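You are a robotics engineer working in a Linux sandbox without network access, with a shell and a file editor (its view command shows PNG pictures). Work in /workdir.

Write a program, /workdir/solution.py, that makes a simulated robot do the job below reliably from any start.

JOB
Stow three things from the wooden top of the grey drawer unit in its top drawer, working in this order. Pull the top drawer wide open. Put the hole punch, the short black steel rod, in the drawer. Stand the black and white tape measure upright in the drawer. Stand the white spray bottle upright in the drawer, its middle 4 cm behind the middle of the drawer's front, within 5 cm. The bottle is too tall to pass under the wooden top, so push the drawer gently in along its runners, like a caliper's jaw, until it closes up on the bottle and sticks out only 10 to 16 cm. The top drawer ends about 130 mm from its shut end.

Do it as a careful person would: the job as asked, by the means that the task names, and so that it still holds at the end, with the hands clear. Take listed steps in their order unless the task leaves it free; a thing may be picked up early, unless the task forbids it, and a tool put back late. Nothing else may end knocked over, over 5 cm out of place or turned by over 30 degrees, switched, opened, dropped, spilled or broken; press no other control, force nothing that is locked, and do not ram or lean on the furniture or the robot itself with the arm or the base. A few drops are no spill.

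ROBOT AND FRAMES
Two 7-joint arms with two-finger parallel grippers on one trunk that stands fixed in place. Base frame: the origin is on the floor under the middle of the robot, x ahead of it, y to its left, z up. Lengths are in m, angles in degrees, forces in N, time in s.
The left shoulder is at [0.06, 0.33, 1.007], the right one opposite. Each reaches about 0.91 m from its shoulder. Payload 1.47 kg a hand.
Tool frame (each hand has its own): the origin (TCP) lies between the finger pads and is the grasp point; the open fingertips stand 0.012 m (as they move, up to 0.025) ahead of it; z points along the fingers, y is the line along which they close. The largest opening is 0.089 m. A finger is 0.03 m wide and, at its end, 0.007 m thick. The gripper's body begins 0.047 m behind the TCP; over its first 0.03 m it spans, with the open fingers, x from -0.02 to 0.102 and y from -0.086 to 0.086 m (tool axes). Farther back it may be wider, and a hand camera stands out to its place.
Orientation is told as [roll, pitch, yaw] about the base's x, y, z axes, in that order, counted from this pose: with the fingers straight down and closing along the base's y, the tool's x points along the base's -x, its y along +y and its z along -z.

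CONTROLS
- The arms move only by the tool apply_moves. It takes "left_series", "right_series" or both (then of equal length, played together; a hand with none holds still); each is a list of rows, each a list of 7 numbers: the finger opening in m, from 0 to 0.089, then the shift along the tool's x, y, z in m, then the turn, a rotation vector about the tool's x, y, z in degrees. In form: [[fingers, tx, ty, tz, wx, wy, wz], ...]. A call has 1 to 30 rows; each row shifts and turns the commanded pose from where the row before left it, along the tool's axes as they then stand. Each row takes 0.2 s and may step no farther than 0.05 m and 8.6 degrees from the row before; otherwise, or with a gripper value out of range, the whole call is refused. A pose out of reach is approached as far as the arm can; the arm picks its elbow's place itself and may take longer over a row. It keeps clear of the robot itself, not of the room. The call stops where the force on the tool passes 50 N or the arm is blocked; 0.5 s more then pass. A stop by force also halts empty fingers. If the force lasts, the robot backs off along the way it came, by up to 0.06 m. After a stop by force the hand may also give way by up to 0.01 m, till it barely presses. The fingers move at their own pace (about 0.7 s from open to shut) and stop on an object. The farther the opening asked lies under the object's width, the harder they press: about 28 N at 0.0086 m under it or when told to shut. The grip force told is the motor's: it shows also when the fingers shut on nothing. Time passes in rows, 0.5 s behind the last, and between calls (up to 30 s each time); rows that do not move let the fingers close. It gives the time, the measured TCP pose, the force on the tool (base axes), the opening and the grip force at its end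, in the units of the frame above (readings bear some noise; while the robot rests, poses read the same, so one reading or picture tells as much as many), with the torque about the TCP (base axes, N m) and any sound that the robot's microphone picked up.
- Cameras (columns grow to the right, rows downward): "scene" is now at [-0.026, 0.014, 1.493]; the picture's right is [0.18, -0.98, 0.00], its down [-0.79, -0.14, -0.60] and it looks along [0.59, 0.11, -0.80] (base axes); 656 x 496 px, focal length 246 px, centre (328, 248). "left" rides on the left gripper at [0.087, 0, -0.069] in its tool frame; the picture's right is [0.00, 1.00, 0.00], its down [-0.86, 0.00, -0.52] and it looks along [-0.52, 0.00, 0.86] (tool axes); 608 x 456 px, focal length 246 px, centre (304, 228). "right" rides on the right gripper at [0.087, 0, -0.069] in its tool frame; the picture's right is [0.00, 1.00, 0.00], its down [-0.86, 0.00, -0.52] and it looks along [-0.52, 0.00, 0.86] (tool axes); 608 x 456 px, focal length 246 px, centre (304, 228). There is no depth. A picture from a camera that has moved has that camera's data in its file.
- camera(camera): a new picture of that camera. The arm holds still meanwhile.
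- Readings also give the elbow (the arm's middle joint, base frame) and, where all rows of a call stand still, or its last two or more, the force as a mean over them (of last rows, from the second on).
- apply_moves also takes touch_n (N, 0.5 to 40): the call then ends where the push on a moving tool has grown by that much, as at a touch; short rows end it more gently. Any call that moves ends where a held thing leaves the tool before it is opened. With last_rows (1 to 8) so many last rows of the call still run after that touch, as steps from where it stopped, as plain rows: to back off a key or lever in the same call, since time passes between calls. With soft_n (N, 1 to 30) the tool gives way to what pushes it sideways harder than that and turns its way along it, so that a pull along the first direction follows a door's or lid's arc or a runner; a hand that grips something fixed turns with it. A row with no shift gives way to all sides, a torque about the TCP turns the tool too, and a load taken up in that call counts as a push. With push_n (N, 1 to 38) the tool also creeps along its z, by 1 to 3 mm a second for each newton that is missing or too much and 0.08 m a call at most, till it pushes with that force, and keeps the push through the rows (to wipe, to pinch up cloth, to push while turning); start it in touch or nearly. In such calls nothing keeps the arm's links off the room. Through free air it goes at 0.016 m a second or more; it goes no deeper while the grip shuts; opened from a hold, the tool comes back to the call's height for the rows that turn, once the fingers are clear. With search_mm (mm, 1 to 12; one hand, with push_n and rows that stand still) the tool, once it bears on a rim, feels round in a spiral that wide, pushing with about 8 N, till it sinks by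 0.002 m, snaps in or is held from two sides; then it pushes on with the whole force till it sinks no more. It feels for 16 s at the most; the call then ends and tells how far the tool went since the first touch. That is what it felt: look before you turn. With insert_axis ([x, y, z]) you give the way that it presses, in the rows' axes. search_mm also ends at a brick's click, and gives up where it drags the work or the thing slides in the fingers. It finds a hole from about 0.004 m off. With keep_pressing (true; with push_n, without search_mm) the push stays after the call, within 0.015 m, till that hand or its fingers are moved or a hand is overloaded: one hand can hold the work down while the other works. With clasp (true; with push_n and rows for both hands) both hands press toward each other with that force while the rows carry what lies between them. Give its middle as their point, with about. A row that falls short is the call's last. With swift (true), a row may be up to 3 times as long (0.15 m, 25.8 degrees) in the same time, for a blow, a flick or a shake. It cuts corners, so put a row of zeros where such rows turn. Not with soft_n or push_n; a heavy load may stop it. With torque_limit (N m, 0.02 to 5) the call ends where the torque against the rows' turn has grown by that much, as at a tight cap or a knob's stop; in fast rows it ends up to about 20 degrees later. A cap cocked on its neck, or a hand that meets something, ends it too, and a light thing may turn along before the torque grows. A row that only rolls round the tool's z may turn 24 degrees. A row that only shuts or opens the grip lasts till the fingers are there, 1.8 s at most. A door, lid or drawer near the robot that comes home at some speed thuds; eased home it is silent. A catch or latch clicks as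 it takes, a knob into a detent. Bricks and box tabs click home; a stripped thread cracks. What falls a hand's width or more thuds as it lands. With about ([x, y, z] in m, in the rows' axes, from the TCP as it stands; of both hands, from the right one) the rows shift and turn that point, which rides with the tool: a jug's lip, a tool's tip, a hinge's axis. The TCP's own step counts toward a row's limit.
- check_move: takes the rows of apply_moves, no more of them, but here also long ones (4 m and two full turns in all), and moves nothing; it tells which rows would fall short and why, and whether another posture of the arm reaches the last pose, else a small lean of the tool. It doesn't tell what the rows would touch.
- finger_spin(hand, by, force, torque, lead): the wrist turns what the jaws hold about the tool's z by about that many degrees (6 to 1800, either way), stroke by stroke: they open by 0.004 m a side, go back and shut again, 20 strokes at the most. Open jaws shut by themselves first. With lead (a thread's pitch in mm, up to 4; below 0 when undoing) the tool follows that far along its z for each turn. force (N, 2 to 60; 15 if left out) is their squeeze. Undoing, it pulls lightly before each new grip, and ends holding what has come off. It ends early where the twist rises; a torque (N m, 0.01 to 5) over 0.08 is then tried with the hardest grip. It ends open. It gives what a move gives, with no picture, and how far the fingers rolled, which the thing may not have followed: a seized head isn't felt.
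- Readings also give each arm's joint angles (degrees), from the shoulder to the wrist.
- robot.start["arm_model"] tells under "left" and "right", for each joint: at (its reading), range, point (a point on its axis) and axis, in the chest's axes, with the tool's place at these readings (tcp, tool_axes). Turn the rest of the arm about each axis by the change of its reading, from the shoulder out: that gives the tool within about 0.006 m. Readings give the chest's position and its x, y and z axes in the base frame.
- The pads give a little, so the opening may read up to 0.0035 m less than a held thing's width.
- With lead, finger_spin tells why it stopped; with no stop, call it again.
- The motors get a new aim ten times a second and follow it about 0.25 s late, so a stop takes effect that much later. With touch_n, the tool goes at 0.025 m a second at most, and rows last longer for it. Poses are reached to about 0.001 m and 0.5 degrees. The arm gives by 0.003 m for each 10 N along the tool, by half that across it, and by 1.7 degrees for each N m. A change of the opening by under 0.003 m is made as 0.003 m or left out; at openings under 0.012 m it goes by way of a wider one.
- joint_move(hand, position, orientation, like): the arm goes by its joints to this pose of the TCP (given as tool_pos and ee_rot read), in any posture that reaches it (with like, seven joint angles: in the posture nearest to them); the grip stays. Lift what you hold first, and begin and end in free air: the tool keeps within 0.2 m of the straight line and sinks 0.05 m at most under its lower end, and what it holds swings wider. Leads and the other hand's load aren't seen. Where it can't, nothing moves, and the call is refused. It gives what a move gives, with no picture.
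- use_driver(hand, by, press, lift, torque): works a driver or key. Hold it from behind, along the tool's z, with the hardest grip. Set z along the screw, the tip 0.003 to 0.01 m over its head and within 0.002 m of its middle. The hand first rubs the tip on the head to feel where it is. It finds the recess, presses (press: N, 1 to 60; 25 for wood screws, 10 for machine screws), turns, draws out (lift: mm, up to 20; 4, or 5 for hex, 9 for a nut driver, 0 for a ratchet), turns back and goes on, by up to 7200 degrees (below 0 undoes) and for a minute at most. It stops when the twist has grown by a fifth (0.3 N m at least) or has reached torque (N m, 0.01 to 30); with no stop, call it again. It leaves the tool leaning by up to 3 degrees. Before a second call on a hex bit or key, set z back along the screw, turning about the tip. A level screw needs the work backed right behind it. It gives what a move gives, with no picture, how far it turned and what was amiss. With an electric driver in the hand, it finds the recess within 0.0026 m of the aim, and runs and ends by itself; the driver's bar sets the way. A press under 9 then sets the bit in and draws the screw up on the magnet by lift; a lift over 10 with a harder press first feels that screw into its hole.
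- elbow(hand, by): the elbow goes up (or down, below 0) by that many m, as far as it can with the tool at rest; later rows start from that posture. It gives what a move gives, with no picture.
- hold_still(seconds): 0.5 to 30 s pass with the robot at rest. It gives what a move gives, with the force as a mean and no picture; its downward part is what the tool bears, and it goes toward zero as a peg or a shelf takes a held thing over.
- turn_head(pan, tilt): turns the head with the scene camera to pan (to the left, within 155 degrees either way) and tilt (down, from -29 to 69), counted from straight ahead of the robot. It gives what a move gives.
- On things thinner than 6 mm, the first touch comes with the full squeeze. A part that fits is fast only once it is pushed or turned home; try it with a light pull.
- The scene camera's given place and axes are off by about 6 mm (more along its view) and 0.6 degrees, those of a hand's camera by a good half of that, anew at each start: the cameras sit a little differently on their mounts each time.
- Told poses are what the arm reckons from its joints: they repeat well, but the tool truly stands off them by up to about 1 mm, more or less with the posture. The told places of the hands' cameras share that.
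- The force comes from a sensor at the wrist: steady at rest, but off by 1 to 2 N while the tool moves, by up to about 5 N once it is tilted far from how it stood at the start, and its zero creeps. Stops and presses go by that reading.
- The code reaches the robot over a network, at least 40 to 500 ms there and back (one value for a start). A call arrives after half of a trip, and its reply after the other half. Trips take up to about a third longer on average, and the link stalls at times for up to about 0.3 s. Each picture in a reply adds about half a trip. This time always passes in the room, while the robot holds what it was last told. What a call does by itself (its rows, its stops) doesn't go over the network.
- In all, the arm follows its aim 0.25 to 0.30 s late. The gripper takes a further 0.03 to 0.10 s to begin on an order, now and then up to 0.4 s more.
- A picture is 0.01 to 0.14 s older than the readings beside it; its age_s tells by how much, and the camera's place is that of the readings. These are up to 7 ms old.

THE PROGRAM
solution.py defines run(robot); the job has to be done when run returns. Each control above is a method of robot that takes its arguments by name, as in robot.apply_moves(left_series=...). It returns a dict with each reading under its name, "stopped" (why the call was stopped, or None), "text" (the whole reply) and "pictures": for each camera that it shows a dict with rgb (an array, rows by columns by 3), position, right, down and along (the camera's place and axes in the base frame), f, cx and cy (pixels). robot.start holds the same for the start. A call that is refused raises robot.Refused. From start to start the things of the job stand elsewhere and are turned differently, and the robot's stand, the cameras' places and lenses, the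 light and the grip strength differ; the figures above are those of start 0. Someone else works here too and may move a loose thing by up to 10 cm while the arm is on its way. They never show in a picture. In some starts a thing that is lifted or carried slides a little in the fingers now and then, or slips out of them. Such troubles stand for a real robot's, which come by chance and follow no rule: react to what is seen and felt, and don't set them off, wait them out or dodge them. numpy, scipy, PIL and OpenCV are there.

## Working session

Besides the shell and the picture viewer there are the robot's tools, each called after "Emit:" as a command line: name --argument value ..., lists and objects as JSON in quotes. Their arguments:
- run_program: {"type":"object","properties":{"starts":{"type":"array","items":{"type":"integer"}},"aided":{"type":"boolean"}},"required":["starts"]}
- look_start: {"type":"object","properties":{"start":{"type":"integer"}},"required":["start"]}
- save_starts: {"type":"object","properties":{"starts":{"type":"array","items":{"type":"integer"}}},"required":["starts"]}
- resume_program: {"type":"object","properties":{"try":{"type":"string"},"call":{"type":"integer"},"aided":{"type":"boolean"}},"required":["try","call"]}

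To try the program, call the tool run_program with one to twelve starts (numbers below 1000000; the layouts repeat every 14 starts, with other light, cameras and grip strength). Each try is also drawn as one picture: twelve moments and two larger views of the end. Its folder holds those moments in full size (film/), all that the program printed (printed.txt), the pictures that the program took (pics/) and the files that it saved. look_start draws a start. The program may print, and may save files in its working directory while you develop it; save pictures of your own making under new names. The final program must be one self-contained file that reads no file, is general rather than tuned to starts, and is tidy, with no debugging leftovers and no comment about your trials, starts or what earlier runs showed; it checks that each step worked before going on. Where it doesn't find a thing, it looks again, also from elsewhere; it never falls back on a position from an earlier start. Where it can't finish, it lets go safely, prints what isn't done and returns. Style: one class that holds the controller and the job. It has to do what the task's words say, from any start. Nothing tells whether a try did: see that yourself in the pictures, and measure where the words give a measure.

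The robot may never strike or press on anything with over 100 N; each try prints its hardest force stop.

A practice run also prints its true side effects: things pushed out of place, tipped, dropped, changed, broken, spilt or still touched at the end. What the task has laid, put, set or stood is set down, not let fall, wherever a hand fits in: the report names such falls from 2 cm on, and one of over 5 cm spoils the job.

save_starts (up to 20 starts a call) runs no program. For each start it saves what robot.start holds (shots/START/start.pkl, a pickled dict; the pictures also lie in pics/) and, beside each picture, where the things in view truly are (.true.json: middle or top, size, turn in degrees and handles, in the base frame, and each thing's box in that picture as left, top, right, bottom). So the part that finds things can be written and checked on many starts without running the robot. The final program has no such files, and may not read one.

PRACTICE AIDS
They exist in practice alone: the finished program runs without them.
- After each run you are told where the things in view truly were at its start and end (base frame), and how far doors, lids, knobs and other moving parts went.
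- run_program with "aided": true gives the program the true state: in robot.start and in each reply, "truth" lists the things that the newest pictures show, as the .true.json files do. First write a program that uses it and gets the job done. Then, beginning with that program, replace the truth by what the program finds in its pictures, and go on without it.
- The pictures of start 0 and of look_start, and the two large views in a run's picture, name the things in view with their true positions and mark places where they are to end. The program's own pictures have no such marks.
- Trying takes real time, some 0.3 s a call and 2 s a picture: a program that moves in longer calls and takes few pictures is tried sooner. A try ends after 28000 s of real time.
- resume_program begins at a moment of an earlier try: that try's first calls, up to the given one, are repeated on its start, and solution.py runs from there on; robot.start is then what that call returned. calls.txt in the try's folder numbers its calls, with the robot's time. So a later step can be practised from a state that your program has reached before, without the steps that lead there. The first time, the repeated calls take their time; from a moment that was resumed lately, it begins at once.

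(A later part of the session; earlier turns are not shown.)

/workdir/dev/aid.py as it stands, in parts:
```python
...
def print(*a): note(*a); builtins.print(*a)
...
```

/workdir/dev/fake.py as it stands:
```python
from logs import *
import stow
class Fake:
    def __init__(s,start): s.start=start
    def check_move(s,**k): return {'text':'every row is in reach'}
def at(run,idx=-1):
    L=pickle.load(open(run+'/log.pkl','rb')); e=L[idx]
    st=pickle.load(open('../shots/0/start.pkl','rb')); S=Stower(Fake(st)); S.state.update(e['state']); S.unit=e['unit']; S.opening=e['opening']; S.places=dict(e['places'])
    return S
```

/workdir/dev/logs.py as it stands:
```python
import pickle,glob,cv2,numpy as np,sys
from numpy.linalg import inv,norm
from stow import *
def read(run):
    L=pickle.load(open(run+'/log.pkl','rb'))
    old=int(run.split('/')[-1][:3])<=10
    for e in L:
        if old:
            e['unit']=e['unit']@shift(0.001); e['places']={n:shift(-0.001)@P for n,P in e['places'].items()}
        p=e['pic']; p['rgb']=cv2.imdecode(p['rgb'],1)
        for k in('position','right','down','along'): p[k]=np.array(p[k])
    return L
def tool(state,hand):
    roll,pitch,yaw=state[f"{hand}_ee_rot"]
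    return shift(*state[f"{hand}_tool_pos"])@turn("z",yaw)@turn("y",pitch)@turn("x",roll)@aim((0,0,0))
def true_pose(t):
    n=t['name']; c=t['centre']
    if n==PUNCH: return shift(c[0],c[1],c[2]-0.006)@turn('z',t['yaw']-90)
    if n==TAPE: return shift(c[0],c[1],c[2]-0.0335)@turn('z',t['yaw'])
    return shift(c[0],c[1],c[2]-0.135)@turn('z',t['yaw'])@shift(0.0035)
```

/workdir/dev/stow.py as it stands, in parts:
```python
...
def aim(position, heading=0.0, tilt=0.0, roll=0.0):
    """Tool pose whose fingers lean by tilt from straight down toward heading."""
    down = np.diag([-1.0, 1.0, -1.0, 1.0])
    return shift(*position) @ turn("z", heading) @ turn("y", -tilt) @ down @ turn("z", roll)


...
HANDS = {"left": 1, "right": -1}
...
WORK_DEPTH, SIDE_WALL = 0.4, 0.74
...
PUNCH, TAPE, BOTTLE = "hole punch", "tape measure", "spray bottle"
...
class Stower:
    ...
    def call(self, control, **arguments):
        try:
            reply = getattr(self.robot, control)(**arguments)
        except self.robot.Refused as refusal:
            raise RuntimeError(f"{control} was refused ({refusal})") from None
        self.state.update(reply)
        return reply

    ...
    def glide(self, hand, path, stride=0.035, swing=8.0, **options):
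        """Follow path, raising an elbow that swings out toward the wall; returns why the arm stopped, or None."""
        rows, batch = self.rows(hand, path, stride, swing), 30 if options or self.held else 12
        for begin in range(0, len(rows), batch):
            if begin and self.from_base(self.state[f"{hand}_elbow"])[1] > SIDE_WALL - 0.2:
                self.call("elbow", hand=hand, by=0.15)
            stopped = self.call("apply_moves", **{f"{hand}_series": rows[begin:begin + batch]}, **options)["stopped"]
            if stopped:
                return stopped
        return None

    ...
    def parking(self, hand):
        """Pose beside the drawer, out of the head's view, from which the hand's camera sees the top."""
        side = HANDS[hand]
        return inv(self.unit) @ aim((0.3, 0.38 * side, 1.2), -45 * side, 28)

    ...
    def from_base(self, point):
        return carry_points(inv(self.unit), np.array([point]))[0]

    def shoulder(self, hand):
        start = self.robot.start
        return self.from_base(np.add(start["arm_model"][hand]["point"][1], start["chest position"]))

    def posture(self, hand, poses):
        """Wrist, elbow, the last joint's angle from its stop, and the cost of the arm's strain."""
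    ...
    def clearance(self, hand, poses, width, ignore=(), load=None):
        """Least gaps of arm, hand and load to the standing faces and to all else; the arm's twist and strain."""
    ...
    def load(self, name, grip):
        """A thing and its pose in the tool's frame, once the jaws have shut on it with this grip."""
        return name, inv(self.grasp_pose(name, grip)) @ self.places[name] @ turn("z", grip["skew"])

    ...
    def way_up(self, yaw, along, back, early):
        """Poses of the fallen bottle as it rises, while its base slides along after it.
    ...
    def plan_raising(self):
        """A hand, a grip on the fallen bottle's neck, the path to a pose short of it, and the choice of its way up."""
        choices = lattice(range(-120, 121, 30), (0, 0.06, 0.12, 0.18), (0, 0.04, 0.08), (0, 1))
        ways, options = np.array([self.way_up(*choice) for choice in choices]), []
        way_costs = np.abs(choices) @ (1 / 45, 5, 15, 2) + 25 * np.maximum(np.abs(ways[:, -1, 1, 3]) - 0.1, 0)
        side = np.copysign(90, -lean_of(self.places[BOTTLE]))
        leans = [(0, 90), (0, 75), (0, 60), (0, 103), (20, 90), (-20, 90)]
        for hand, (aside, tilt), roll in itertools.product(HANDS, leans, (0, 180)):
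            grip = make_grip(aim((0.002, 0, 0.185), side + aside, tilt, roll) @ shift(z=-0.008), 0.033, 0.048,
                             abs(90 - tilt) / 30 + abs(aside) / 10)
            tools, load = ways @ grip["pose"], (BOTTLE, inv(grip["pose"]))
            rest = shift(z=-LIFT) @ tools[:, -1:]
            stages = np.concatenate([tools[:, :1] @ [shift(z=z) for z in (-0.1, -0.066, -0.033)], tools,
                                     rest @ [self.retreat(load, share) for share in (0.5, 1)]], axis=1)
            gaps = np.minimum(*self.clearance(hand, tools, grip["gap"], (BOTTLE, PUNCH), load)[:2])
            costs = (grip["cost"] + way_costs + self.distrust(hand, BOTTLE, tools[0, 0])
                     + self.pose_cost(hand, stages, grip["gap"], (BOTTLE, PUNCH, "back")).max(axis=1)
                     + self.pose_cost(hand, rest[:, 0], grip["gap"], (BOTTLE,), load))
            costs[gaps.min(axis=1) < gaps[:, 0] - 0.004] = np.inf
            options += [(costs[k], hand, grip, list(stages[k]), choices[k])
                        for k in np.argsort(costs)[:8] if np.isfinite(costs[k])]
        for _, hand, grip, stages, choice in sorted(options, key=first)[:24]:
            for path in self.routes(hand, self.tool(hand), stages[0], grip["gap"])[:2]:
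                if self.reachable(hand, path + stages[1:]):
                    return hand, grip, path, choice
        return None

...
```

```bash
cd /workdir/dev; export OMP_NUM_THREADS=1 OPENBLAS_NUM_THREADS=1; cat > q10.py <<'E'
from fake import *
np.set_printoptions(precision=1,suppress=True,linewidth=200)
for run,k in (('048_start144',56),('048_start148',41),('046_start417',67),('048_start144',44),('047_start417',16)):
    L=pickle.load(open(f'../runs/{run}/log.pkl','rb')); S=at('../runs/'+run,k); S.places=dict(L[k]['places'])
    for h in HANDS:
        P=S.unit@S.parking(h)@inv(aim((0,0,0))); S.state[h+'_tool_pos']=P[:3,3]; S.state[h+'_ee_rot']=Rotation.from_matrix(P[:3,:3]).as_euler('xyz',degrees=True)
    p=S.plan_raising()
    if not p: print(run,None); continue
    hand,grip,path,choice=p
    tools=S.way_up(*choice)@grip['pose']; w,e,tw,st=S.posture(hand,tools)
    print(run,hand,choice,tools[0,:3,2],'\n twist',tw,'\n strain',st)
E
python q10.py; grep -n RAISE ../runs/048_start*/log.txt | cut -c1-150
```

```text
048_start144 right [-30.   0.   0.   0.] [-0. -0. -1.] 
 twist [299.8 290.  279.2 268.3 257.9 248.5 240.4 233.6 228.1 224.2 221.9 221.4 223.1] 
 strain [0.  0.  0.  0.  0.  0.  0.  0.  0.  0.  0.  0.  0.2]
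048_start148 left [0.  0.1 0.  0. ] [ 0.2 -0.2 -0.9] 
 twist [309.7 301.8 291.6 279.9 268.2 257.8 249.2 242.6 237.6 234.  231.5 229.8 229. ] 
 strain [0.  0.  0.  0.  0.  0.  0.  0.  0.2 0.5 0.7 0.9 1.1]
046_start417 right [0.  0.1 0.  0. ] [-0.2  0.5 -0.9] 
 twist [303.2 291.5 279.6 268.2 257.9 248.9 241.3 235.2 230.5 227.  224.8 223.8 224.1] 
 strain [0. 0. 0. 0. 0. 0. 0. 0. 0. 0. 0. 0. 0.]
048_start144 right [0.  0.2 0.  1. ] [-0. -0. -1.] 
 twist [290.1 287.7 285.2 282.6 280.  275.4 263.9 253.8 245.2 238.  232.1 227.2 223.4] 
 strain [0. 0. 0. 0. 0. 0. 0. 0. 0. 0. 0. 0. 0.]
047_start417 right [0.  0.2 0.  0. ] [ 0.3 -0.  -0.9] 
 twist [210.2 209.7 209.6 209.9 210.4 211.4 212.7 214.5 216.7 219.5 222.8 226.6 230.9] 
 strain [0.1 0.  0.  0.  0.  0.  0.  0.  0.  0.  0.  0.  0. ]
../runs/048_start140/log.txt:123:RAISE None lean 70.0
../runs/048_start140/log.txt:124:RAISE None lean 70.0
../runs/048_start140/log.txt:125:RAISE None lean 70.0
../runs/048_start140/log.txt:140:RAISE ('right', [0.0, -0.97, -0.26], array([0.  , 0.  , 0.04, 0.  ])) lean 72.99999999999999
../runs/048_start143/log.txt:116:RAISE ('right', [0.0, -1.0, -0.0], array([0.  , 0.  , 0.08, 0.  ])) lean 74.25
../runs/048_start144/log.txt:127:RAISE None lean -90.0
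../runs/048_start144/log.txt:128:RAISE None lean -90.0
../runs/048_start144/log.txt:129:RAISE None lean -90.0
../runs/048_start144/log.txt:147:RAISE ('right', [0.0, 1.0, -0.0], array([0.  , 0.18, 0.04, 1.  ])) lean -90.0
../runs/048_start144/log.txt:170:RAISE ('left', [0.0, 1.0, -0.0], array([-90.,   0.,   0.,   0.])) lean -90.0
../runs/048_start146/log.txt:116:RAISE ('right', [0.34, -0.94, -0.0], array([60.  ,  0.12,  0.  ,  0.  ])) lean 90.0
../runs/048_start148/log.txt:126:RAISE ('left', [-0.34, 0.94, -0.0], array([0.  , 0.06, 0.  , 0.  ])) lean -88.75
../runs/048_start149/log.txt:120:RAISE ('right', [0.0, -1.0, -0.0], array([-60.  ,   0.12,   0.  ,   0.  ])) lean 90.0
../runs/048_start151/log.txt:141:RAISE ('right', [0.0, -0.97, -0.26], array([-30.,   0.,   0.,   0.])) lean 68.5
```

```bash
cd /workdir/dev; export OMP_NUM_THREADS=1 OPENBLAS_NUM_THREADS=1; python - <<'E'
s=open('stow.py').read()
old='''        """Follow path, raising an elbow that swings out toward the wall; returns why the arm stopped, or None."""
        rows, batch = self.rows(hand, path, stride, swing), 30 if options or self.held else 12
        for begin in range(0, len(rows), batch):
            if begin and self.from_base(self.state[f"{hand}_elbow"])[1] > SIDE_WALL - 0.2:
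                self.call("elbow", hand=hand, by=0.15)
'''
new='''        """Follow path, raising an elbow that sinks or nears the wall; returns why the arm stopped, or None."""
        rows, batch = self.rows(hand, path, stride, swing), 30 if options or self.held else 12
        for begin in range(0, len(rows), batch):
            _, y, z = self.from_base(self.state[f"{hand}_elbow"])
            if y > SIDE_WALL - 0.2 or z < self.shoulder(hand)[2] + 0.06:
                self.call("elbow", hand=hand, by=0.2)
'''
assert old in s; s=s.replace(old,new)
old='''            gaps = np.minimum(*self.clearance(hand, tools, grip["gap"], (BOTTLE, PUNCH), load)[:2])
'''
new='''            ground, other, twist, _ = self.clearance(hand, tools, grip["gap"], (BOTTLE, PUNCH), load)
            gaps = np.minimum(ground, other)
'''
assert old in s; s=s.replace(old,new)
old='''            costs[gaps.min(axis=1) < gaps[:, 0] - 0.004] = np.inf
'''
new='''            costs[(gaps.min(axis=1) < gaps[:, 0] - 0.004) | (np.abs(twist - 180).max(axis=1) > 150)] = np.inf
'''
assert old in s; s=s.replace(old,new)
open('stow.py','w').write(s)
E
timeout 500 python q2.py | cut -c1-200; python - <<'E'
import pickle,glob,numpy as np
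from stow import *
m=0
for d in glob.glob('../runs/04[38]_*'):
    for e in pickle.load(open(d+'/log.pkl','rb')):
        y=e['state']['left_elbow'][1]-e['unit'][1,3]
        if y>0.52: print(d,e['tag'],round(y,2),e['state']['left_elbow'])
E
```

```text
2 None 2.7
3 ('right', 0.0, array([-60.  ,   0.12,   0.04,   0.  ])) 2.8
5 ('left', 0.5, array([60.  ,  0.18,  0.  ,  0.  ])) 2.8
6 ('left', 0.0, array([30.  ,  0.18,  0.  ,  0.  ])) 2.8
45 50 60
(2, False, False, [-0.23, 0.14], [0.97, -0.25], np.float64(-0.29), None)
(8, False, False, [-0.22, 0.02], [0.89, 0.46], np.float64(-0.29), None)
(17, False, False, [-0.24, 0.01], [1.0, 0.01], np.float64(-0.34), None)
(27, False, False, [0.0, -0.09], [-0.17, 0.99], np.float64(-0.34), None)
(30, False, False, [-0.24, 0.04], [0.99, 0.11], np.float64(-0.29), None)
(32, False, False, [-0.24, 0.05], [0.92, 0.39], np.float64(-0.29), None)
(41, False, False, [-0.24, 0.04], [0.99, -0.17], np.float64(-0.34), None)
(46, False, False, [-0.22, 0.08], [0.87, 0.5], np.float64(-0.29), None)
(50, False, False, [-0.22, -0.04], [0.96, 0.27], np.float64(-0.29), None)
(56, False, False, [-0.2, 0.04], [0.86, 0.52], np.float64(-0.29), None)
../runs/048_start148 LOAD 0.56 [0.324, 0.4541, 0.9479]
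../runs/048_start148 LOAD 0.56 [0.324, 0.4541, 0.9479]
../runs/048_start148 LOAD 0.56 [0.324, 0.4541, 0.9479]
```

```bash
cd /workdir/dev; export OMP_NUM_THREADS=1 OPENBLAS_NUM_THREADS=1; awk '$2>296 && $2<306' ../runs/048_start148/calls.txt; awk '$2>345 && $2<349' ../runs/048_start148/calls.txt; python mkres.py 048_start148 40 PUNCH,TAPE
```

```text
161 298.0 s apply_moves
162 299.3 s apply_moves
163 302.1 s check_move
164 305.2 s apply_moves
191 346.2 s apply_moves
192 346.5 s check_move
193 348.5 s apply_moves
194 348.9 s check_move
```

```bash
cd /workdir; ls; ls dev; wc -l dev/stow.py; cat dev/mkres.py; tail -30 solution.py
```

```text
dev
o.png
pics
runs
shots
solution.py
start0
aid.py
c1.py
cands.pkl
cands2.pkl
d1.py
d2.py
d3.py
drop.py
dropb.py
droptape.py
e1.py
e2.py
e3.py
e4.py
e5.py
e6.py
f1.py
f2.py
fake.py
g1.py
i1.py
lib0.py
logs.py
m202.png
m324.png
mkres.py
mont.py
p1.py
p2.py
probe.py
probe2.py
probe3.py
pv.py
q1.py
q10.py
q2.py
q3.py
q4.py
q5.py
q6.py
q7.py
q8.py
q9.py
r1.py
res1.py
s1.py
s2.py
s3.py
s4.py
s5.py
s6.py
s7.py
sh.py
sm.sh
stow.py
stow_v1.py
stow_v10.py
stow_v11.py
stow_v2.py
stow_v3.py
stow_v4.py
stow_v5.py
stow_v6.py
stow_v7.py
stow_v8.py
stow_v9.py
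t1.py
t10.py
t11.py
t12.py
t13.py
t14.py
t15.py
t16.py
t17.py
t2.py
t3.py
t4.py
t5.py
t6.py
t7.py
t8.py
t9.py
tape_eps.pkl
td.py
u1.py
u2.py
u3.py
v1.py
v2.py
v3.py
v4.py
v5.py
v6.py
ver.png
ver.py
vz.py
1416 dev/stow.py
"""mkres.py RUN : writes ../solution.py that goes on from the state of that run's last record (development only)"""
import sys,pickle
from stow import *
run=sys.argv[1]; k=int(sys.argv[2]) if len(sys.argv)>2 else -1
e=pickle.load(open(f'../runs/{run}/log.pkl','rb'))[k]
st=pickle.load(open('../shots/0/start.pkl','rb'))
done=sys.argv[3].split(',') if len(sys.argv)>3 else []
src=open('stow.py').read()+open('aid.py').read()+f'''
class Resumed(Logged):
    def shoulder(self,hand): return self.from_base(np.add({ {h:list(map(float,st['arm_model'][h]['point'][1])) for h in HANDS} }[hand],{list(map(float,st['chest position']))}))
    def find_unit(self):
        self.lasttruth={{}}; self.unit=np.array({e['unit'].tolist()}); self.opening={float(e['opening'])}; self.ajar=self.unit_touched=True
        self.call('hold_still',seconds=0.5); self.set_down={{{','.join(done)}}} or set()
        for h in HANDS:
            if not self.parked(h): self.set_jaws(h,OPEN); self.glide(h,[shift(z=0.05)@self.tool(h)])
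def run(robot):
    try: Resumed(robot).work()
    except Exception: print(traceback.format_exc()[-900:])
    finally: pickle.dump(LOG,open('log.pkl','wb'))
'''
open('../solution.py','w').write(src)
        self.tag='SURVEY'; self.lasttruth={}; self.scores=[]; t=time.process_time(); super().survey()
        note('SURVEY',len(LOG)-1,'open %.4f/%s'%(self.opening,self.lasttruth.get('top drawer',{}).get('now')),' | '.join(self.err(n) for n in THINGS),self.scores,'cpu %.1f'%(time.process_time()-t))
    def inspect(self,hand,name):
        self.tag='INSPECT'; self.lasttruth={}; b=self.places[name]
        try: super().inspect(hand,name)
        finally: note('INSPECT',len(LOG)-1,self.err(name,self.lastpose),self.last,'before',self.err(name,b).split(' e')[-1])
    def hanging(self,hand):
        self.tag='LOAD'; self.lasttruth={}; n,ih=self.held
        P=super().hanging(hand); note('LOAD',len(LOG)-1,self.err(n,P),'seen tilt %.1f'%np.degrees(np.arccos(min(1,P[2,2]))),self.last,'nominal',self.err(n,self.tool(hand)@ih).split(' e')[-1]); return P
    def study_tape(self):
        b=self.err(TAPE); self.tag='STUDY'; self.lasttruth={}; t=time.process_time(); n=len(LOG); super().study_tape(); P=self.places.get(TAPE,np.eye(4))
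        note('STUDY',len(LOG)-1 if len(LOG)>n else 'NOVIEW',self.err(TAPE),'y%.1f'%P[2,1],TAPE in self.studied,'far:',b,'cpu %.1f'%(time.process_time()-t)); self.tag='SURVEY'
    def plan_raising(self):
        p=super().plan_raising(); note('RAISE',p and (p[0],np.round(p[1]['pose'][:3,2],2).tolist(),p[3]),'lean',lean_of(self.places[BOTTLE])); return p
def run(robot):
    try: Logged(robot).work()
    except Exception: print(traceback.format_exc()[-900:])
    finally: pickle.dump(LOG,open('log.pkl','wb'))

class Resumed(Logged):
    def shoulder(self,hand): return self.from_base(np.add({'left': [0.06, 0.33, 0.0], 'right': [0.06, -0.33, 0.0]}[hand],[0.0, 0.0, 1.007]))
    def find_unit(self):
        self.lasttruth={}; self.unit=np.array([[1.0, 0.0, 0.0, 0.5396165942028438], [0.0, 1.0, 0.0, -0.10750000000000008], [0.0, 0.0, 1.0, 0.8958], [0.0, 0.0, 0.0, 1.0]]); self.opening=0.3947165942028438; self.ajar=self.unit_touched=True
        self.call('hold_still',seconds=0.5); self.set_down={PUNCH,TAPE} or set()
        for h in HANDS:
            if not self.parked(h): self.set_jaws(h,OPEN); self.glide(h,[shift(z=0.05)@self.tool(h)])
def run(robot):
    try: Resumed(robot).work()
    except Exception: print(traceback.format_exc()[-900:])
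    finally: pickle.dump(LOG,open('log.pkl','wb'))
```

```bash
cd /workdir; sed -n 1,420p dev/stow.py
```

```text
"""Stow a hole punch, a tape measure and a spray bottle in the top drawer of a drawer unit.

Things are found by drawing simple models of them into the pictures and moving each model till its colours fit.
Moves are planned against boxes and balls that bound the furniture, the things and the arms. After every step
the robot looks again and takes up the first step that does not hold.

Poses are 4 x 4 matrices in the frame of the unit: its origin is the middle of the wooden top's upper front edge,
x points into the unit, y to the left and z up. Lengths are in m, angles in degrees, forces in N.
"""
import collections
import functools
import itertools

import cv2
import numpy as np
from numpy.linalg import inv, norm
from scipy.spatial.transform import Rotation


# ---- Geometry ----

def shift(x=0.0, y=0.0, z=0.0):
    pose = np.eye(4)
    pose[:3, 3] = x, y, z
    return pose


def turn(axis, degrees):
    i, j = {"x": (1, 2), "y": (2, 0), "z": (0, 1)}[axis]
    pose = np.eye(4)
    pose[i, i] = pose[j, j] = np.cos(np.radians(degrees))
    pose[j, i] = np.sin(np.radians(degrees))
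    pose[i, j] = -pose[j, i]
    return pose


def aim(position, heading=0.0, tilt=0.0, roll=0.0):
    """Tool pose whose fingers lean by tilt from straight down toward heading."""
    down = np.diag([-1.0, 1.0, -1.0, 1.0])
    return shift(*position) @ turn("z", heading) @ turn("y", -tilt) @ down @ turn("z", roll)


def carry_points(poses, points):
    return points @ np.swapaxes(poses[..., :3, :3], -1, -2) + poses[..., None, :3, 3]


def apart(a, b):
    """Distance and angle between poses."""
    cosine = (np.sum(a[..., :3, :3] * b[..., :3, :3], axis=(-1, -2)) - 1) / 2
    return norm(a[..., :3, 3] - b[..., :3, 3], axis=-1), np.degrees(np.arccos(np.clip(cosine, -1, 1)))


def direction(vectors):
    return vectors / np.maximum(norm(vectors, axis=-1, keepdims=True), 1e-9)


def dot(a, b):
    return np.sum(a * b, axis=-1)


def across(vectors, normal):
    """Directions of the vectors' parts that are square to normal."""
    return direction(vectors - normal * dot(vectors, normal)[..., None])


def angle_between(a, b):
    return np.degrees(np.arccos(np.clip(dot(a, b), -1, 1)))


def block(low, high, pose=np.eye(4), margin=0.0):
    """Box as its middle's pose and its half sizes."""
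    low, high = np.array(low, float), np.array(high, float)
    return pose @ shift(*(low + high) / 2), (high - low) / 2 + margin


def lattice(*axes):
    return np.array(list(itertools.product(*axes)), float)


def rings(*sections):
    """Points round a body whose sections (z, half length, half width) are ovals."""
    angles = np.linspace(0, 2 * np.pi, 16, endpoint=False)
    return np.array([(a * np.cos(t), b * np.sin(t), z) for z, a, b in sections for t in angles])


def slab(outline, *ys):
    """Points of a plate with this outline (x, z) between the given y."""
    return np.array([(x, y, z) for x, z in outline for y in ys])


def arc(radius, height, degrees):
    return [(radius * np.cos(t), height + radius * np.sin(t)) for t in np.radians(np.arange(0, degrees + 1, 20))]


def ramp(values, low, high):
    return np.clip((values - low) / (high - low), 0, 1)


def square(radius):
    return np.ones((2 * int(radius) + 1,) * 2, np.uint8)


def first(entry):
    return entry[0]


def climb(score, state, moves, rounds):
    """Pattern search: make any move that raises the score, with ever smaller steps."""
    best, size = score(state), 1.0
    for _ in range(60):
        before = best
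        for move, sign in itertools.product(moves, (1, -1)):
            trial = move(state, sign * size)
            value = score(trial)
            if value > best:
                best, state = value, trial
        if best == before:
            size /= 2
            if size < 0.5 ** rounds:
                break
    return best, state


# ---- The robot and the drawer unit ----

HANDS = {"left": 1, "right": -1}
CAMERAS = (*HANDS, "scene")
OPEN = 0.088
CAMERA_PLACE = (0.087, 0, -0.069)
UPPER_ARM, FOREARM, WRIST_OFFSET, HAND_LENGTH = 0.298, 0.351, 0.076, 0.247
STAND_EDGE = 0.16
PARKED_JOINTS = [0, -50, -16, 123, 12, 93, 122]

TOP_HEIGHT, TOP_DEPTH, TOP_HALF_WIDTH, TOP_THICKNESS = 0.9, 0.598, 0.308, 0.021
FRONT_FACE, FRONT_THICKNESS, FRONT_TOP = 0.028, 0.032, -0.029
HANDLE_LEVEL, FLOOR_LEVEL, WALL_TOP, INNER_HALF_WIDTH = -0.0955, -0.135, -0.058, 0.257
TOP_POINTS = lattice(np.linspace(0, TOP_DEPTH, 12), np.linspace(-1, 1, 12) * TOP_HALF_WIDTH, (-TOP_THICKNESS, 0))
WORK_DEPTH, SIDE_WALL = 0.4, 0.74

BOTTLE_SETBACK, LIFT, TRIES = 0.04, 0.025, 10
YAWS = range(0, 360, 15)


# ---- The things ----

PUNCH, TAPE, BOTTLE = "hole punch", "tape measure", "spray bottle"

# What a pixel counts for a part's paint, by what lies behind the part and by what the pixel shows: wood, white,
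# black, orange, a thin dark streak, and more light than its neighbours. The margin round a thing is bare, unlike
# that round a shadow.
PAINTS = BLANK, WHITE, BLACK, ORANGE, PRINTED, DISC, MARGIN, STREAK, STREAK_MARGIN = range(9)
EVIDENCE = {
    "room": {WHITE: (-0.5, 0, -0.3, -0.5, 0, 0), ORANGE: (-1, -1, -1, 3, 0, 0)},
    "top": {WHITE: (-1, 1, 0.3, 0, 0, 0), ORANGE: (-1, -1, -1, 3, 0, 0), PRINTED: (-0.3, 1, 0.7, 1, 0, 0),
            BLACK: (-1, 0.4, 1, -1, 0, -1), DISC: (-0.6, 1, 0.6, 0, 0, 1), MARGIN: (0, -0.4, -0.4, 0, 0, 0),
            STREAK: (-0.2, 0.3, 0, -1, 1.2, 0), STREAK_MARGIN: (0, -0.2, -0.2, 0, -0.5, 0)},
    "drawer": {WHITE: (-0.5, 0, -0.3, 0, 0, 0), ORANGE: (0, -1, -1, 3, 0, 0), PRINTED: (0.6, 0, 0, 1, 0, 0),
               BLACK: (-0.5, -0.35, 0.3, -1, 0, -3), DISC: (0, 0, 0, 0, 0, 1.5), MARGIN: (0, 0, -0.3, 0, 0, 0),
               STREAK: (-1, -0.2, -0.2, -1, 1.2, 0), STREAK_MARGIN: (0, 0, 0, 0, -0.5, 0)},
}


def make_grip(pose, width, gap, cost, skew=0):
    """A way to take a thing: the tool's pose on it, its width there and the opening that goes over it.

    A thing that is taken askew turns to the jaws as they shut."""
    return {"pose": turn("z", skew) @ pose, "width": width, "gap": gap, "cost": cost, "skew": skew}


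def on_head(heading, tilt, roll):
    """Tool pose whose fingertips are on the bottle's axis and just clear of its collar."""
    sine, cosine = np.sin(np.radians(tilt)), np.cos(np.radians(tilt))
    return turn("z", heading) @ aim((-0.015 * sine, 0, 0.2295 + 0.0256 * cosine + 0.015 * sine), 0, tilt, roll)


def tipped(lean):
    """Pose of the bottle when it leans by this angle over a long edge of its base."""
    edge = shift(y=-np.copysign(0.028, lean))
    return edge @ turn("x", lean) @ inv(edge)


def lean_of(pose):
    return np.degrees(np.arctan2(pose[2, 1], pose[2, 2]))


ROD = rings((-0.047, 0.6, 0.6), (-0.03, 1, 1), (0.047, 1, 1))[:, ::-1]
CASE = slab(arc(0.036, -0.002, 180) + [(-0.0355, -0.034), (0.0355, -0.034)], -0.013, 0.013)
ROD_MIDDLE, CASE_MIDDLE, BELLY, UNDER_HEAD = (0, 0, 0.006), (0, 0, 0.0335), (0, 0, 0.1), 0.236
ON_A_FACE = [shift(z=0.016) @ turn("x", side) @ inv(shift(*CASE_MIDDLE)) for side in (90, -90)]
ON_THE_RIM = [shift(z=0.0345) @ turn("y", roll) @ inv(shift(*CASE_MIDDLE)) for roll in (98, 130, 165)]

# A thing's frame lies in the middle of its underside, x along its length. "boxes" and "balls" bound it. "rests"
# are the ways it can stand or lie. "parts" and "margin" are painted convex bodies, and "mark" is the paint, middle
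# and radius of its most telling part. To count as seen it needs the "least score" (from afar, from close by) and,
# from close by, the "least agreement" (on the top, in the drawer).
THINGS = {
    PUNCH: {
        "boxes": [((-0.048, -0.008, 0), (0.048, 0.008, 0.015))],
        "balls": [(x, 0, 0.008, 0.008) for x in np.linspace(-0.042, 0.042, 7)],
        "grips": [make_grip(aim(ROD_MIDDLE, heading, tilt, roll), 0.012, 0.042, tilt / 25 + abs(skew) / 10, skew)
                  for heading in (0, 180) for skew in (0, -20, 20)
                  for tilt in range(0, 41, 10) for roll in (0, 180) if tilt or not heading],
        "rests": [np.eye(4)],
        "parts": [(STREAK, ROD * (1, 0.005, 0.005) + ROD_MIDDLE)],
        "margin": [(STREAK_MARGIN, lattice((-0.065, 0.065), (-0.024, 0.024), (0,)) + ROD_MIDDLE),
                   (BLANK, ROD * (1.1, 0.011, 0.011) + ROD_MIDDLE)],
        "mark": (STREAK, ROD_MIDDLE, 0.006),
        "least score": (12, 2.5),
        "least agreement": (0.4, 0.4),
    },
    TAPE: {
        "boxes": [((-0.036, -0.016, 0), (0.036, 0.016, 0.067))],
        "balls": [(x, 0, z, 0.017) for x in (-0.022, 0, 0.022) for z in (0.017, 0.05)],
        "grips": [
            *(make_grip(aim((0, 0, height), heading + side, tilt, roll), width, gap, cost + tilt / 60)
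              for heading, height, width, gap, cost in ((0, 0.035, 0.032, 0.077, 0), (90, 0.03, 0.072, OPEN, 1.5))
              for side in (0, 180) for tilt in range(0, 181, 10) for roll in (0, 180) if tilt or not side),
            *(make_grip(shift(*CASE_MIDDLE) @ turn("x", side) @ aim((0, 0, 0), heading, tilt, roll), 0.067, OPEN,
                        2 + tilt / 60)
              for side in (90, -90) for heading in (0, 180) for tilt in (0, 20, 40) for roll in (0, 180))],
        "rests": [np.eye(4), *ON_A_FACE],
        "parts": [(BLACK, CASE + CASE_MIDDLE), *((DISC, slab(arc(0.027, 0.033, 340), y)) for y in (-0.015, 0.015))],
        "margin": [(MARGIN, CASE * (1.5, 2, 1.5) + CASE_MIDDLE), (BLANK, CASE * (1.15, 1.3, 1.15) + CASE_MIDDLE)],
        "mark": (BLACK, CASE_MIDDLE, 0.02),
        "least score": (22, 3),
        "least agreement": (0.35, 0.25),
    },
    BOTTLE: {
        "boxes": [((-0.055, -0.032, 0), (0.055, 0.032, 0.13)), ((-0.04, -0.027, 0.13), (0.04, 0.027, 0.195)),
                  ((-0.062, -0.019, 0.195), (0.044, 0.019, 0.272))],
        "balls": [*((x, 0, z, 0.029) for x in (-0.025, 0.025) for z in (0.029, 0.07, 0.11)),
                  (0, 0, 0.16, 0.025), (0, 0, 0.2, 0.02), (-0.04, 0, 0.21, 0.012),
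                  *((x, 0, 0.25, 0.02) for x in (-0.042, -0.01, 0.024))],
        "grips": [
            *(make_grip(on_head(heading, tilt, roll), 0.027, 0.072, tilt / 45 + abs(skew) / 12, skew)
              for heading in (0, 180) for skew in (0, -20, 20)
              for tilt in range(0, 81, 10) for roll in (0, 180) if tilt or heading),
            *(make_grip(aim((0, 0, 0.19), 180 + side, tilt, roll) @ shift(z=-0.008), 0.031, 0.076, 4 + abs(side) / 50)
              for side in (0, -25, 25, -50, 50) for tilt in (65, 80, 90) for roll in (0, 180))],
        "rests": [np.eye(4), *(tipped(side * lean) for lean in (90, 82, 75, 67, 58, 47, 30) for side in (1, -1))],
        "parts": [(PRINTED, rings((0.002, 0.051, 0.028), (0.1, 0.052, 0.029))),
                  (WHITE, rings((0.1, 0.052, 0.029), (0.135, 0.038, 0.023))),
                  (WHITE, rings((0.135, 0.038, 0.023), (0.172, 0.014, 0.013))),
                  (WHITE, rings((0.172, 0.013, 0.013), (0.205, 0.013, 0.013))),
                  (ORANGE, rings((0.205, 0.0155, 0.0155), (0.225, 0.0155, 0.0155))),
                  (ORANGE, rings((0.225, 0.01, 0.01), (0.236, 0.01, 0.01))),
                  (WHITE, slab([(-0.044, 0.242), (-0.044, 0.268), (0.03, 0.269), (0.04, 0.24), (0, 0.236)],
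                               -0.013, 0.013)),
                  (ORANGE, lattice((-0.058, -0.044), (-0.009, 0.009), (0.246, 0.264))),
                  (ORANGE, slab([(-0.046, 0.198), (-0.041, 0.198), (-0.028, 0.24), (-0.04, 0.242)], -0.006, 0.006))],
        "margin": [],
        "mark": (ORANGE, (0, 0, 0.22), 0.012),
        "least score": (45, 8),
        "least agreement": (0.55, 0.2),
    },
}


class Stower:
    """The controller and the job."""

    def __init__(self, robot):
        self.robot = robot
        self.state = dict(robot.start)
        self.jaws = {hand: OPEN for hand in HANDS}
        self.unit, self.unit_touched = np.eye(4), False
        self.opening, self.ajar = 0.0, False
        self.places, self.set_down, self.studied = {}, set(), set()
        self.held, self.tare = None, 0.0
        self.tries, self.misses = collections.Counter(), collections.defaultdict(list)
        self.wood_tones = {camera: (0.22, -0.38) for camera in CAMERAS}
        self.offsets = {camera: np.zeros(2) for camera in CAMERAS}

    # ---- Moving the arms ----

    def call(self, control, **arguments):
        try:
            reply = getattr(self.robot, control)(**arguments)
        except self.robot.Refused as refusal:
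            raise RuntimeError(f"{control} was refused ({refusal})") from None
        self.state.update(reply)
        return reply

    def tool(self, hand):
        roll, pitch, yaw = self.state[f"{hand}_ee_rot"]
        pose = turn("z", yaw) @ turn("y", pitch) @ turn("x", roll) @ aim((0, 0, 0))
        return inv(self.unit) @ shift(*self.state[f"{hand}_tool_pos"]) @ pose

    def width(self, hand):
        return self.state[f"{hand}_gripper_width"]

    def weight(self, hand):
        return -self.state[f"{hand}_force"][2]

    def rows(self, hand, path, stride, swing):
        """Rows that take the tool through the poses of path."""
        rows, here = [], self.tool(hand)
        for there in path:
            offset = there[:3, 3] - here[:3, 3]
            rotation = Rotation.from_matrix(here[:3, :3].T @ there[:3, :3]).as_rotvec()
            count = int(max(norm(offset) / stride, np.degrees(norm(rotation)) / swing)) + 1
            for k in range(count):
                axes = here[:3, :3] @ Rotation.from_rotvec(rotation * k / count).as_matrix()
                rows.append([self.jaws[hand], *(axes.T @ offset / count).tolist(),
                             *np.degrees(rotation / count).tolist()])
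            here = there
        return rows

    def reachable(self, hand, path):
        try:
            reply = self.robot.check_move(**{f"{hand}_series": self.rows(hand, path, 1.0, 180)})
        except self.robot.Refused:
            return False
        return "fall short" not in reply["text"]

    def glide(self, hand, path, stride=0.035, swing=8.0, **options):
        """Follow path, raising an elbow that sinks or nears the wall; returns why the arm stopped, or None."""
        rows, batch = self.rows(hand, path, stride, swing), 30 if options or self.held else 12
        for begin in range(0, len(rows), batch):
            _, y, z = self.from_base(self.state[f"{hand}_elbow"])
            if y > SIDE_WALL - 0.2 or z < self.shoulder(hand)[2] + 0.06:
                self.call("elbow", hand=hand, by=0.2)
            stopped = self.call("apply_moves", **{f"{hand}_series": rows[begin:begin + batch]}, **options)["stopped"]
            if stopped:
                return stopped
        return None

    def move(self, hand, path, **options):
        """Follow path to its end, or raise."""
        stopped = self.glide(hand, path, **options)
        distance, angle = apart(self.tool(hand), path[-1])
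        if stopped or distance > 0.012 or angle > 5:
            raise RuntimeError(f"the {hand} hand did not arrive: {(stopped or 'out of reach').split(';')[0]}")

    def feel(self, hand, goal, newtons=3.0):
        """Go toward goal until the tool meets something; tells whether it did."""
        return bool(self.glide(hand, [goal], 0.005, touch_n=newtons))

    def set_jaws(self, hand, width, **options):
        self.jaws[hand] = float(width)
        self.call("apply_moves", **{f"{hand}_series": [[self.jaws[hand], 0, 0, 0, 0, 0, 0]] * 2}, **options)
        return self.width(hand)

    def travel(self, hand, goal):
        """Go to goal by a clear route; False if there is none."""
        for path in self.routes(hand, self.tool(hand), goal, self.jaws[hand]):
            if self.reachable(hand, path):
                self.move(hand, path)
                return True
        return False

    def parking(self, hand):
        """Pose beside the drawer, out of the head's view, from which the hand's camera sees the top."""
        side = HANDS[hand]
        return inv(self.unit) @ aim((0.3, 0.38 * side, 1.2), -45 * side, 28)

    def parked(self, hand):
        distance, angle = apart(self.tool(hand), self.parking(hand))
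        return distance < 0.02 and angle < 8

    def park(self, but=None):
        """Park the hands, except the one named, each in its usual posture."""
        for hand in HANDS:
            if hand == but or self.parked(hand):
                continue
            self.jaws[hand] = OPEN
            if not self.travel(hand, self.parking(hand)):
                self.feel(hand, shift(z=max(0.02, 0.35 - self.tool(hand)[2, 3])) @ self.tool(hand), 10)
            twisted = np.abs(np.subtract(self.state[f"{hand}_joint angles"], PARKED_JOINTS)).max() > 12
            if twisted or not self.parked(hand):
                pose = self.unit @ self.parking(hand) @ inv(aim((0, 0, 0)))
                self.call("joint_move", hand=hand, position=pose[:3, 3].tolist(), like=PARKED_JOINTS,
                          orientation=Rotation.from_matrix(pose[:3, :3]).as_euler("xyz", degrees=True).tolist())

    # ---- The robot's shape and the room's ----

    @staticmethod
    def fingertip(width):
        """How far the fingertips stand ahead of the TCP at this opening."""
        return np.sqrt(0.055 ** 2 - (width / 2 - 0.008) ** 2) - 0.0294

    def hand_balls(self, width):
        """Spheres (x, y, z, radius) that cover the hand, in the tool frame."""
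        tip, half = self.fingertip(width), width / 2
        side = [(x, half + 0.004, tip - 0.004, 0.004) for x in (-0.012, 0, 0.012)]
        side += [(x, half + 0.007, tip - back, 0.008) for x in (-0.009, 0.009) for back in (0.018, 0.034)]
        side += [(0, half + 0.014, tip - 0.052, 0.015), (0, 0.041 + 0.4 * width, -0.045 - 0.3 * width, 0.015),
                 (-0.01, 0.04, -0.06, 0.015), (0.02, 0.04, -0.06, 0.015),
                 (0.005, 0.024, -0.08, 0.035), (0.003, 0.018, -0.115, 0.04), (0, 0.014, -0.15, 0.042)]
        middle = [(-0.044, 0, -0.097, 0.026), (0.087, 0, -0.078, 0.028), (0.055, 0, -0.1, 0.016),
                  (0, 0, -0.19, 0.046), (0, 0, -0.23, 0.046), (0, 0, -0.27, 0.046)]
        return np.array(side + [(x, -y, z, r) for x, y, z, r in side] + middle)

    def from_base(self, point):
        return carry_points(inv(self.unit), np.array([point]))[0]

    def shoulder(self, hand):
        start = self.robot.start
        return self.from_base(np.add(start["arm_model"][hand]["point"][1], start["chest position"]))

    def posture(self, hand, poses):
        """Wrist, elbow, the last joint's angle from its stop, and the cost of the arm's strain."""
        shoulder, axis = self.shoulder(hand), poses[..., :3, 2]
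        heel = poses[..., :3, 3] - HAND_LENGTH * axis
        span = norm(heel + WRIST_OFFSET * across(shoulder - heel, axis) - shoulder, axis=-1)
        elbow = shoulder + (0, 0, 0.1)
        for _ in range(3):
            crank = across(elbow - heel, axis)
            wrist = heel + WRIST_OFFSET * crank
            line, length = direction(wrist - shoulder), norm(wrist - shoulder, axis=-1, keepdims=True)
            along = np.clip((length ** 2 + UPPER_ARM ** 2 - FOREARM ** 2) / (2 * length), -UPPER_ARM, UPPER_ARM)
            elbow = shoulder + along * line + np.sqrt(UPPER_ARM ** 2 - along ** 2) * across(np.eye(3)[2], line)
        twist = np.degrees(np.arctan2(dot(crank, poses[..., :3, 1]), dot(crank, poses[..., :3, 0]))) % 360
        forearm = direction(wrist - elbow)
        bend = angle_between(direction(heel - elbow), axis)
        roll = angle_between(across(axis, forearm), across(shoulder - elbow, forearm))
        strain = (np.maximum(span - 0.6, 0) / 0.03 + np.maximum(0.3 - span, 0) / 0.05
                  + np.maximum(np.abs(twist - 180) - 135, 0) / 20
                  + np.maximum(25 - bend, 0) / 15 + np.maximum(bend - 125, 0) / 20
                  + np.maximum(roll - 75, 0) / 20)
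```

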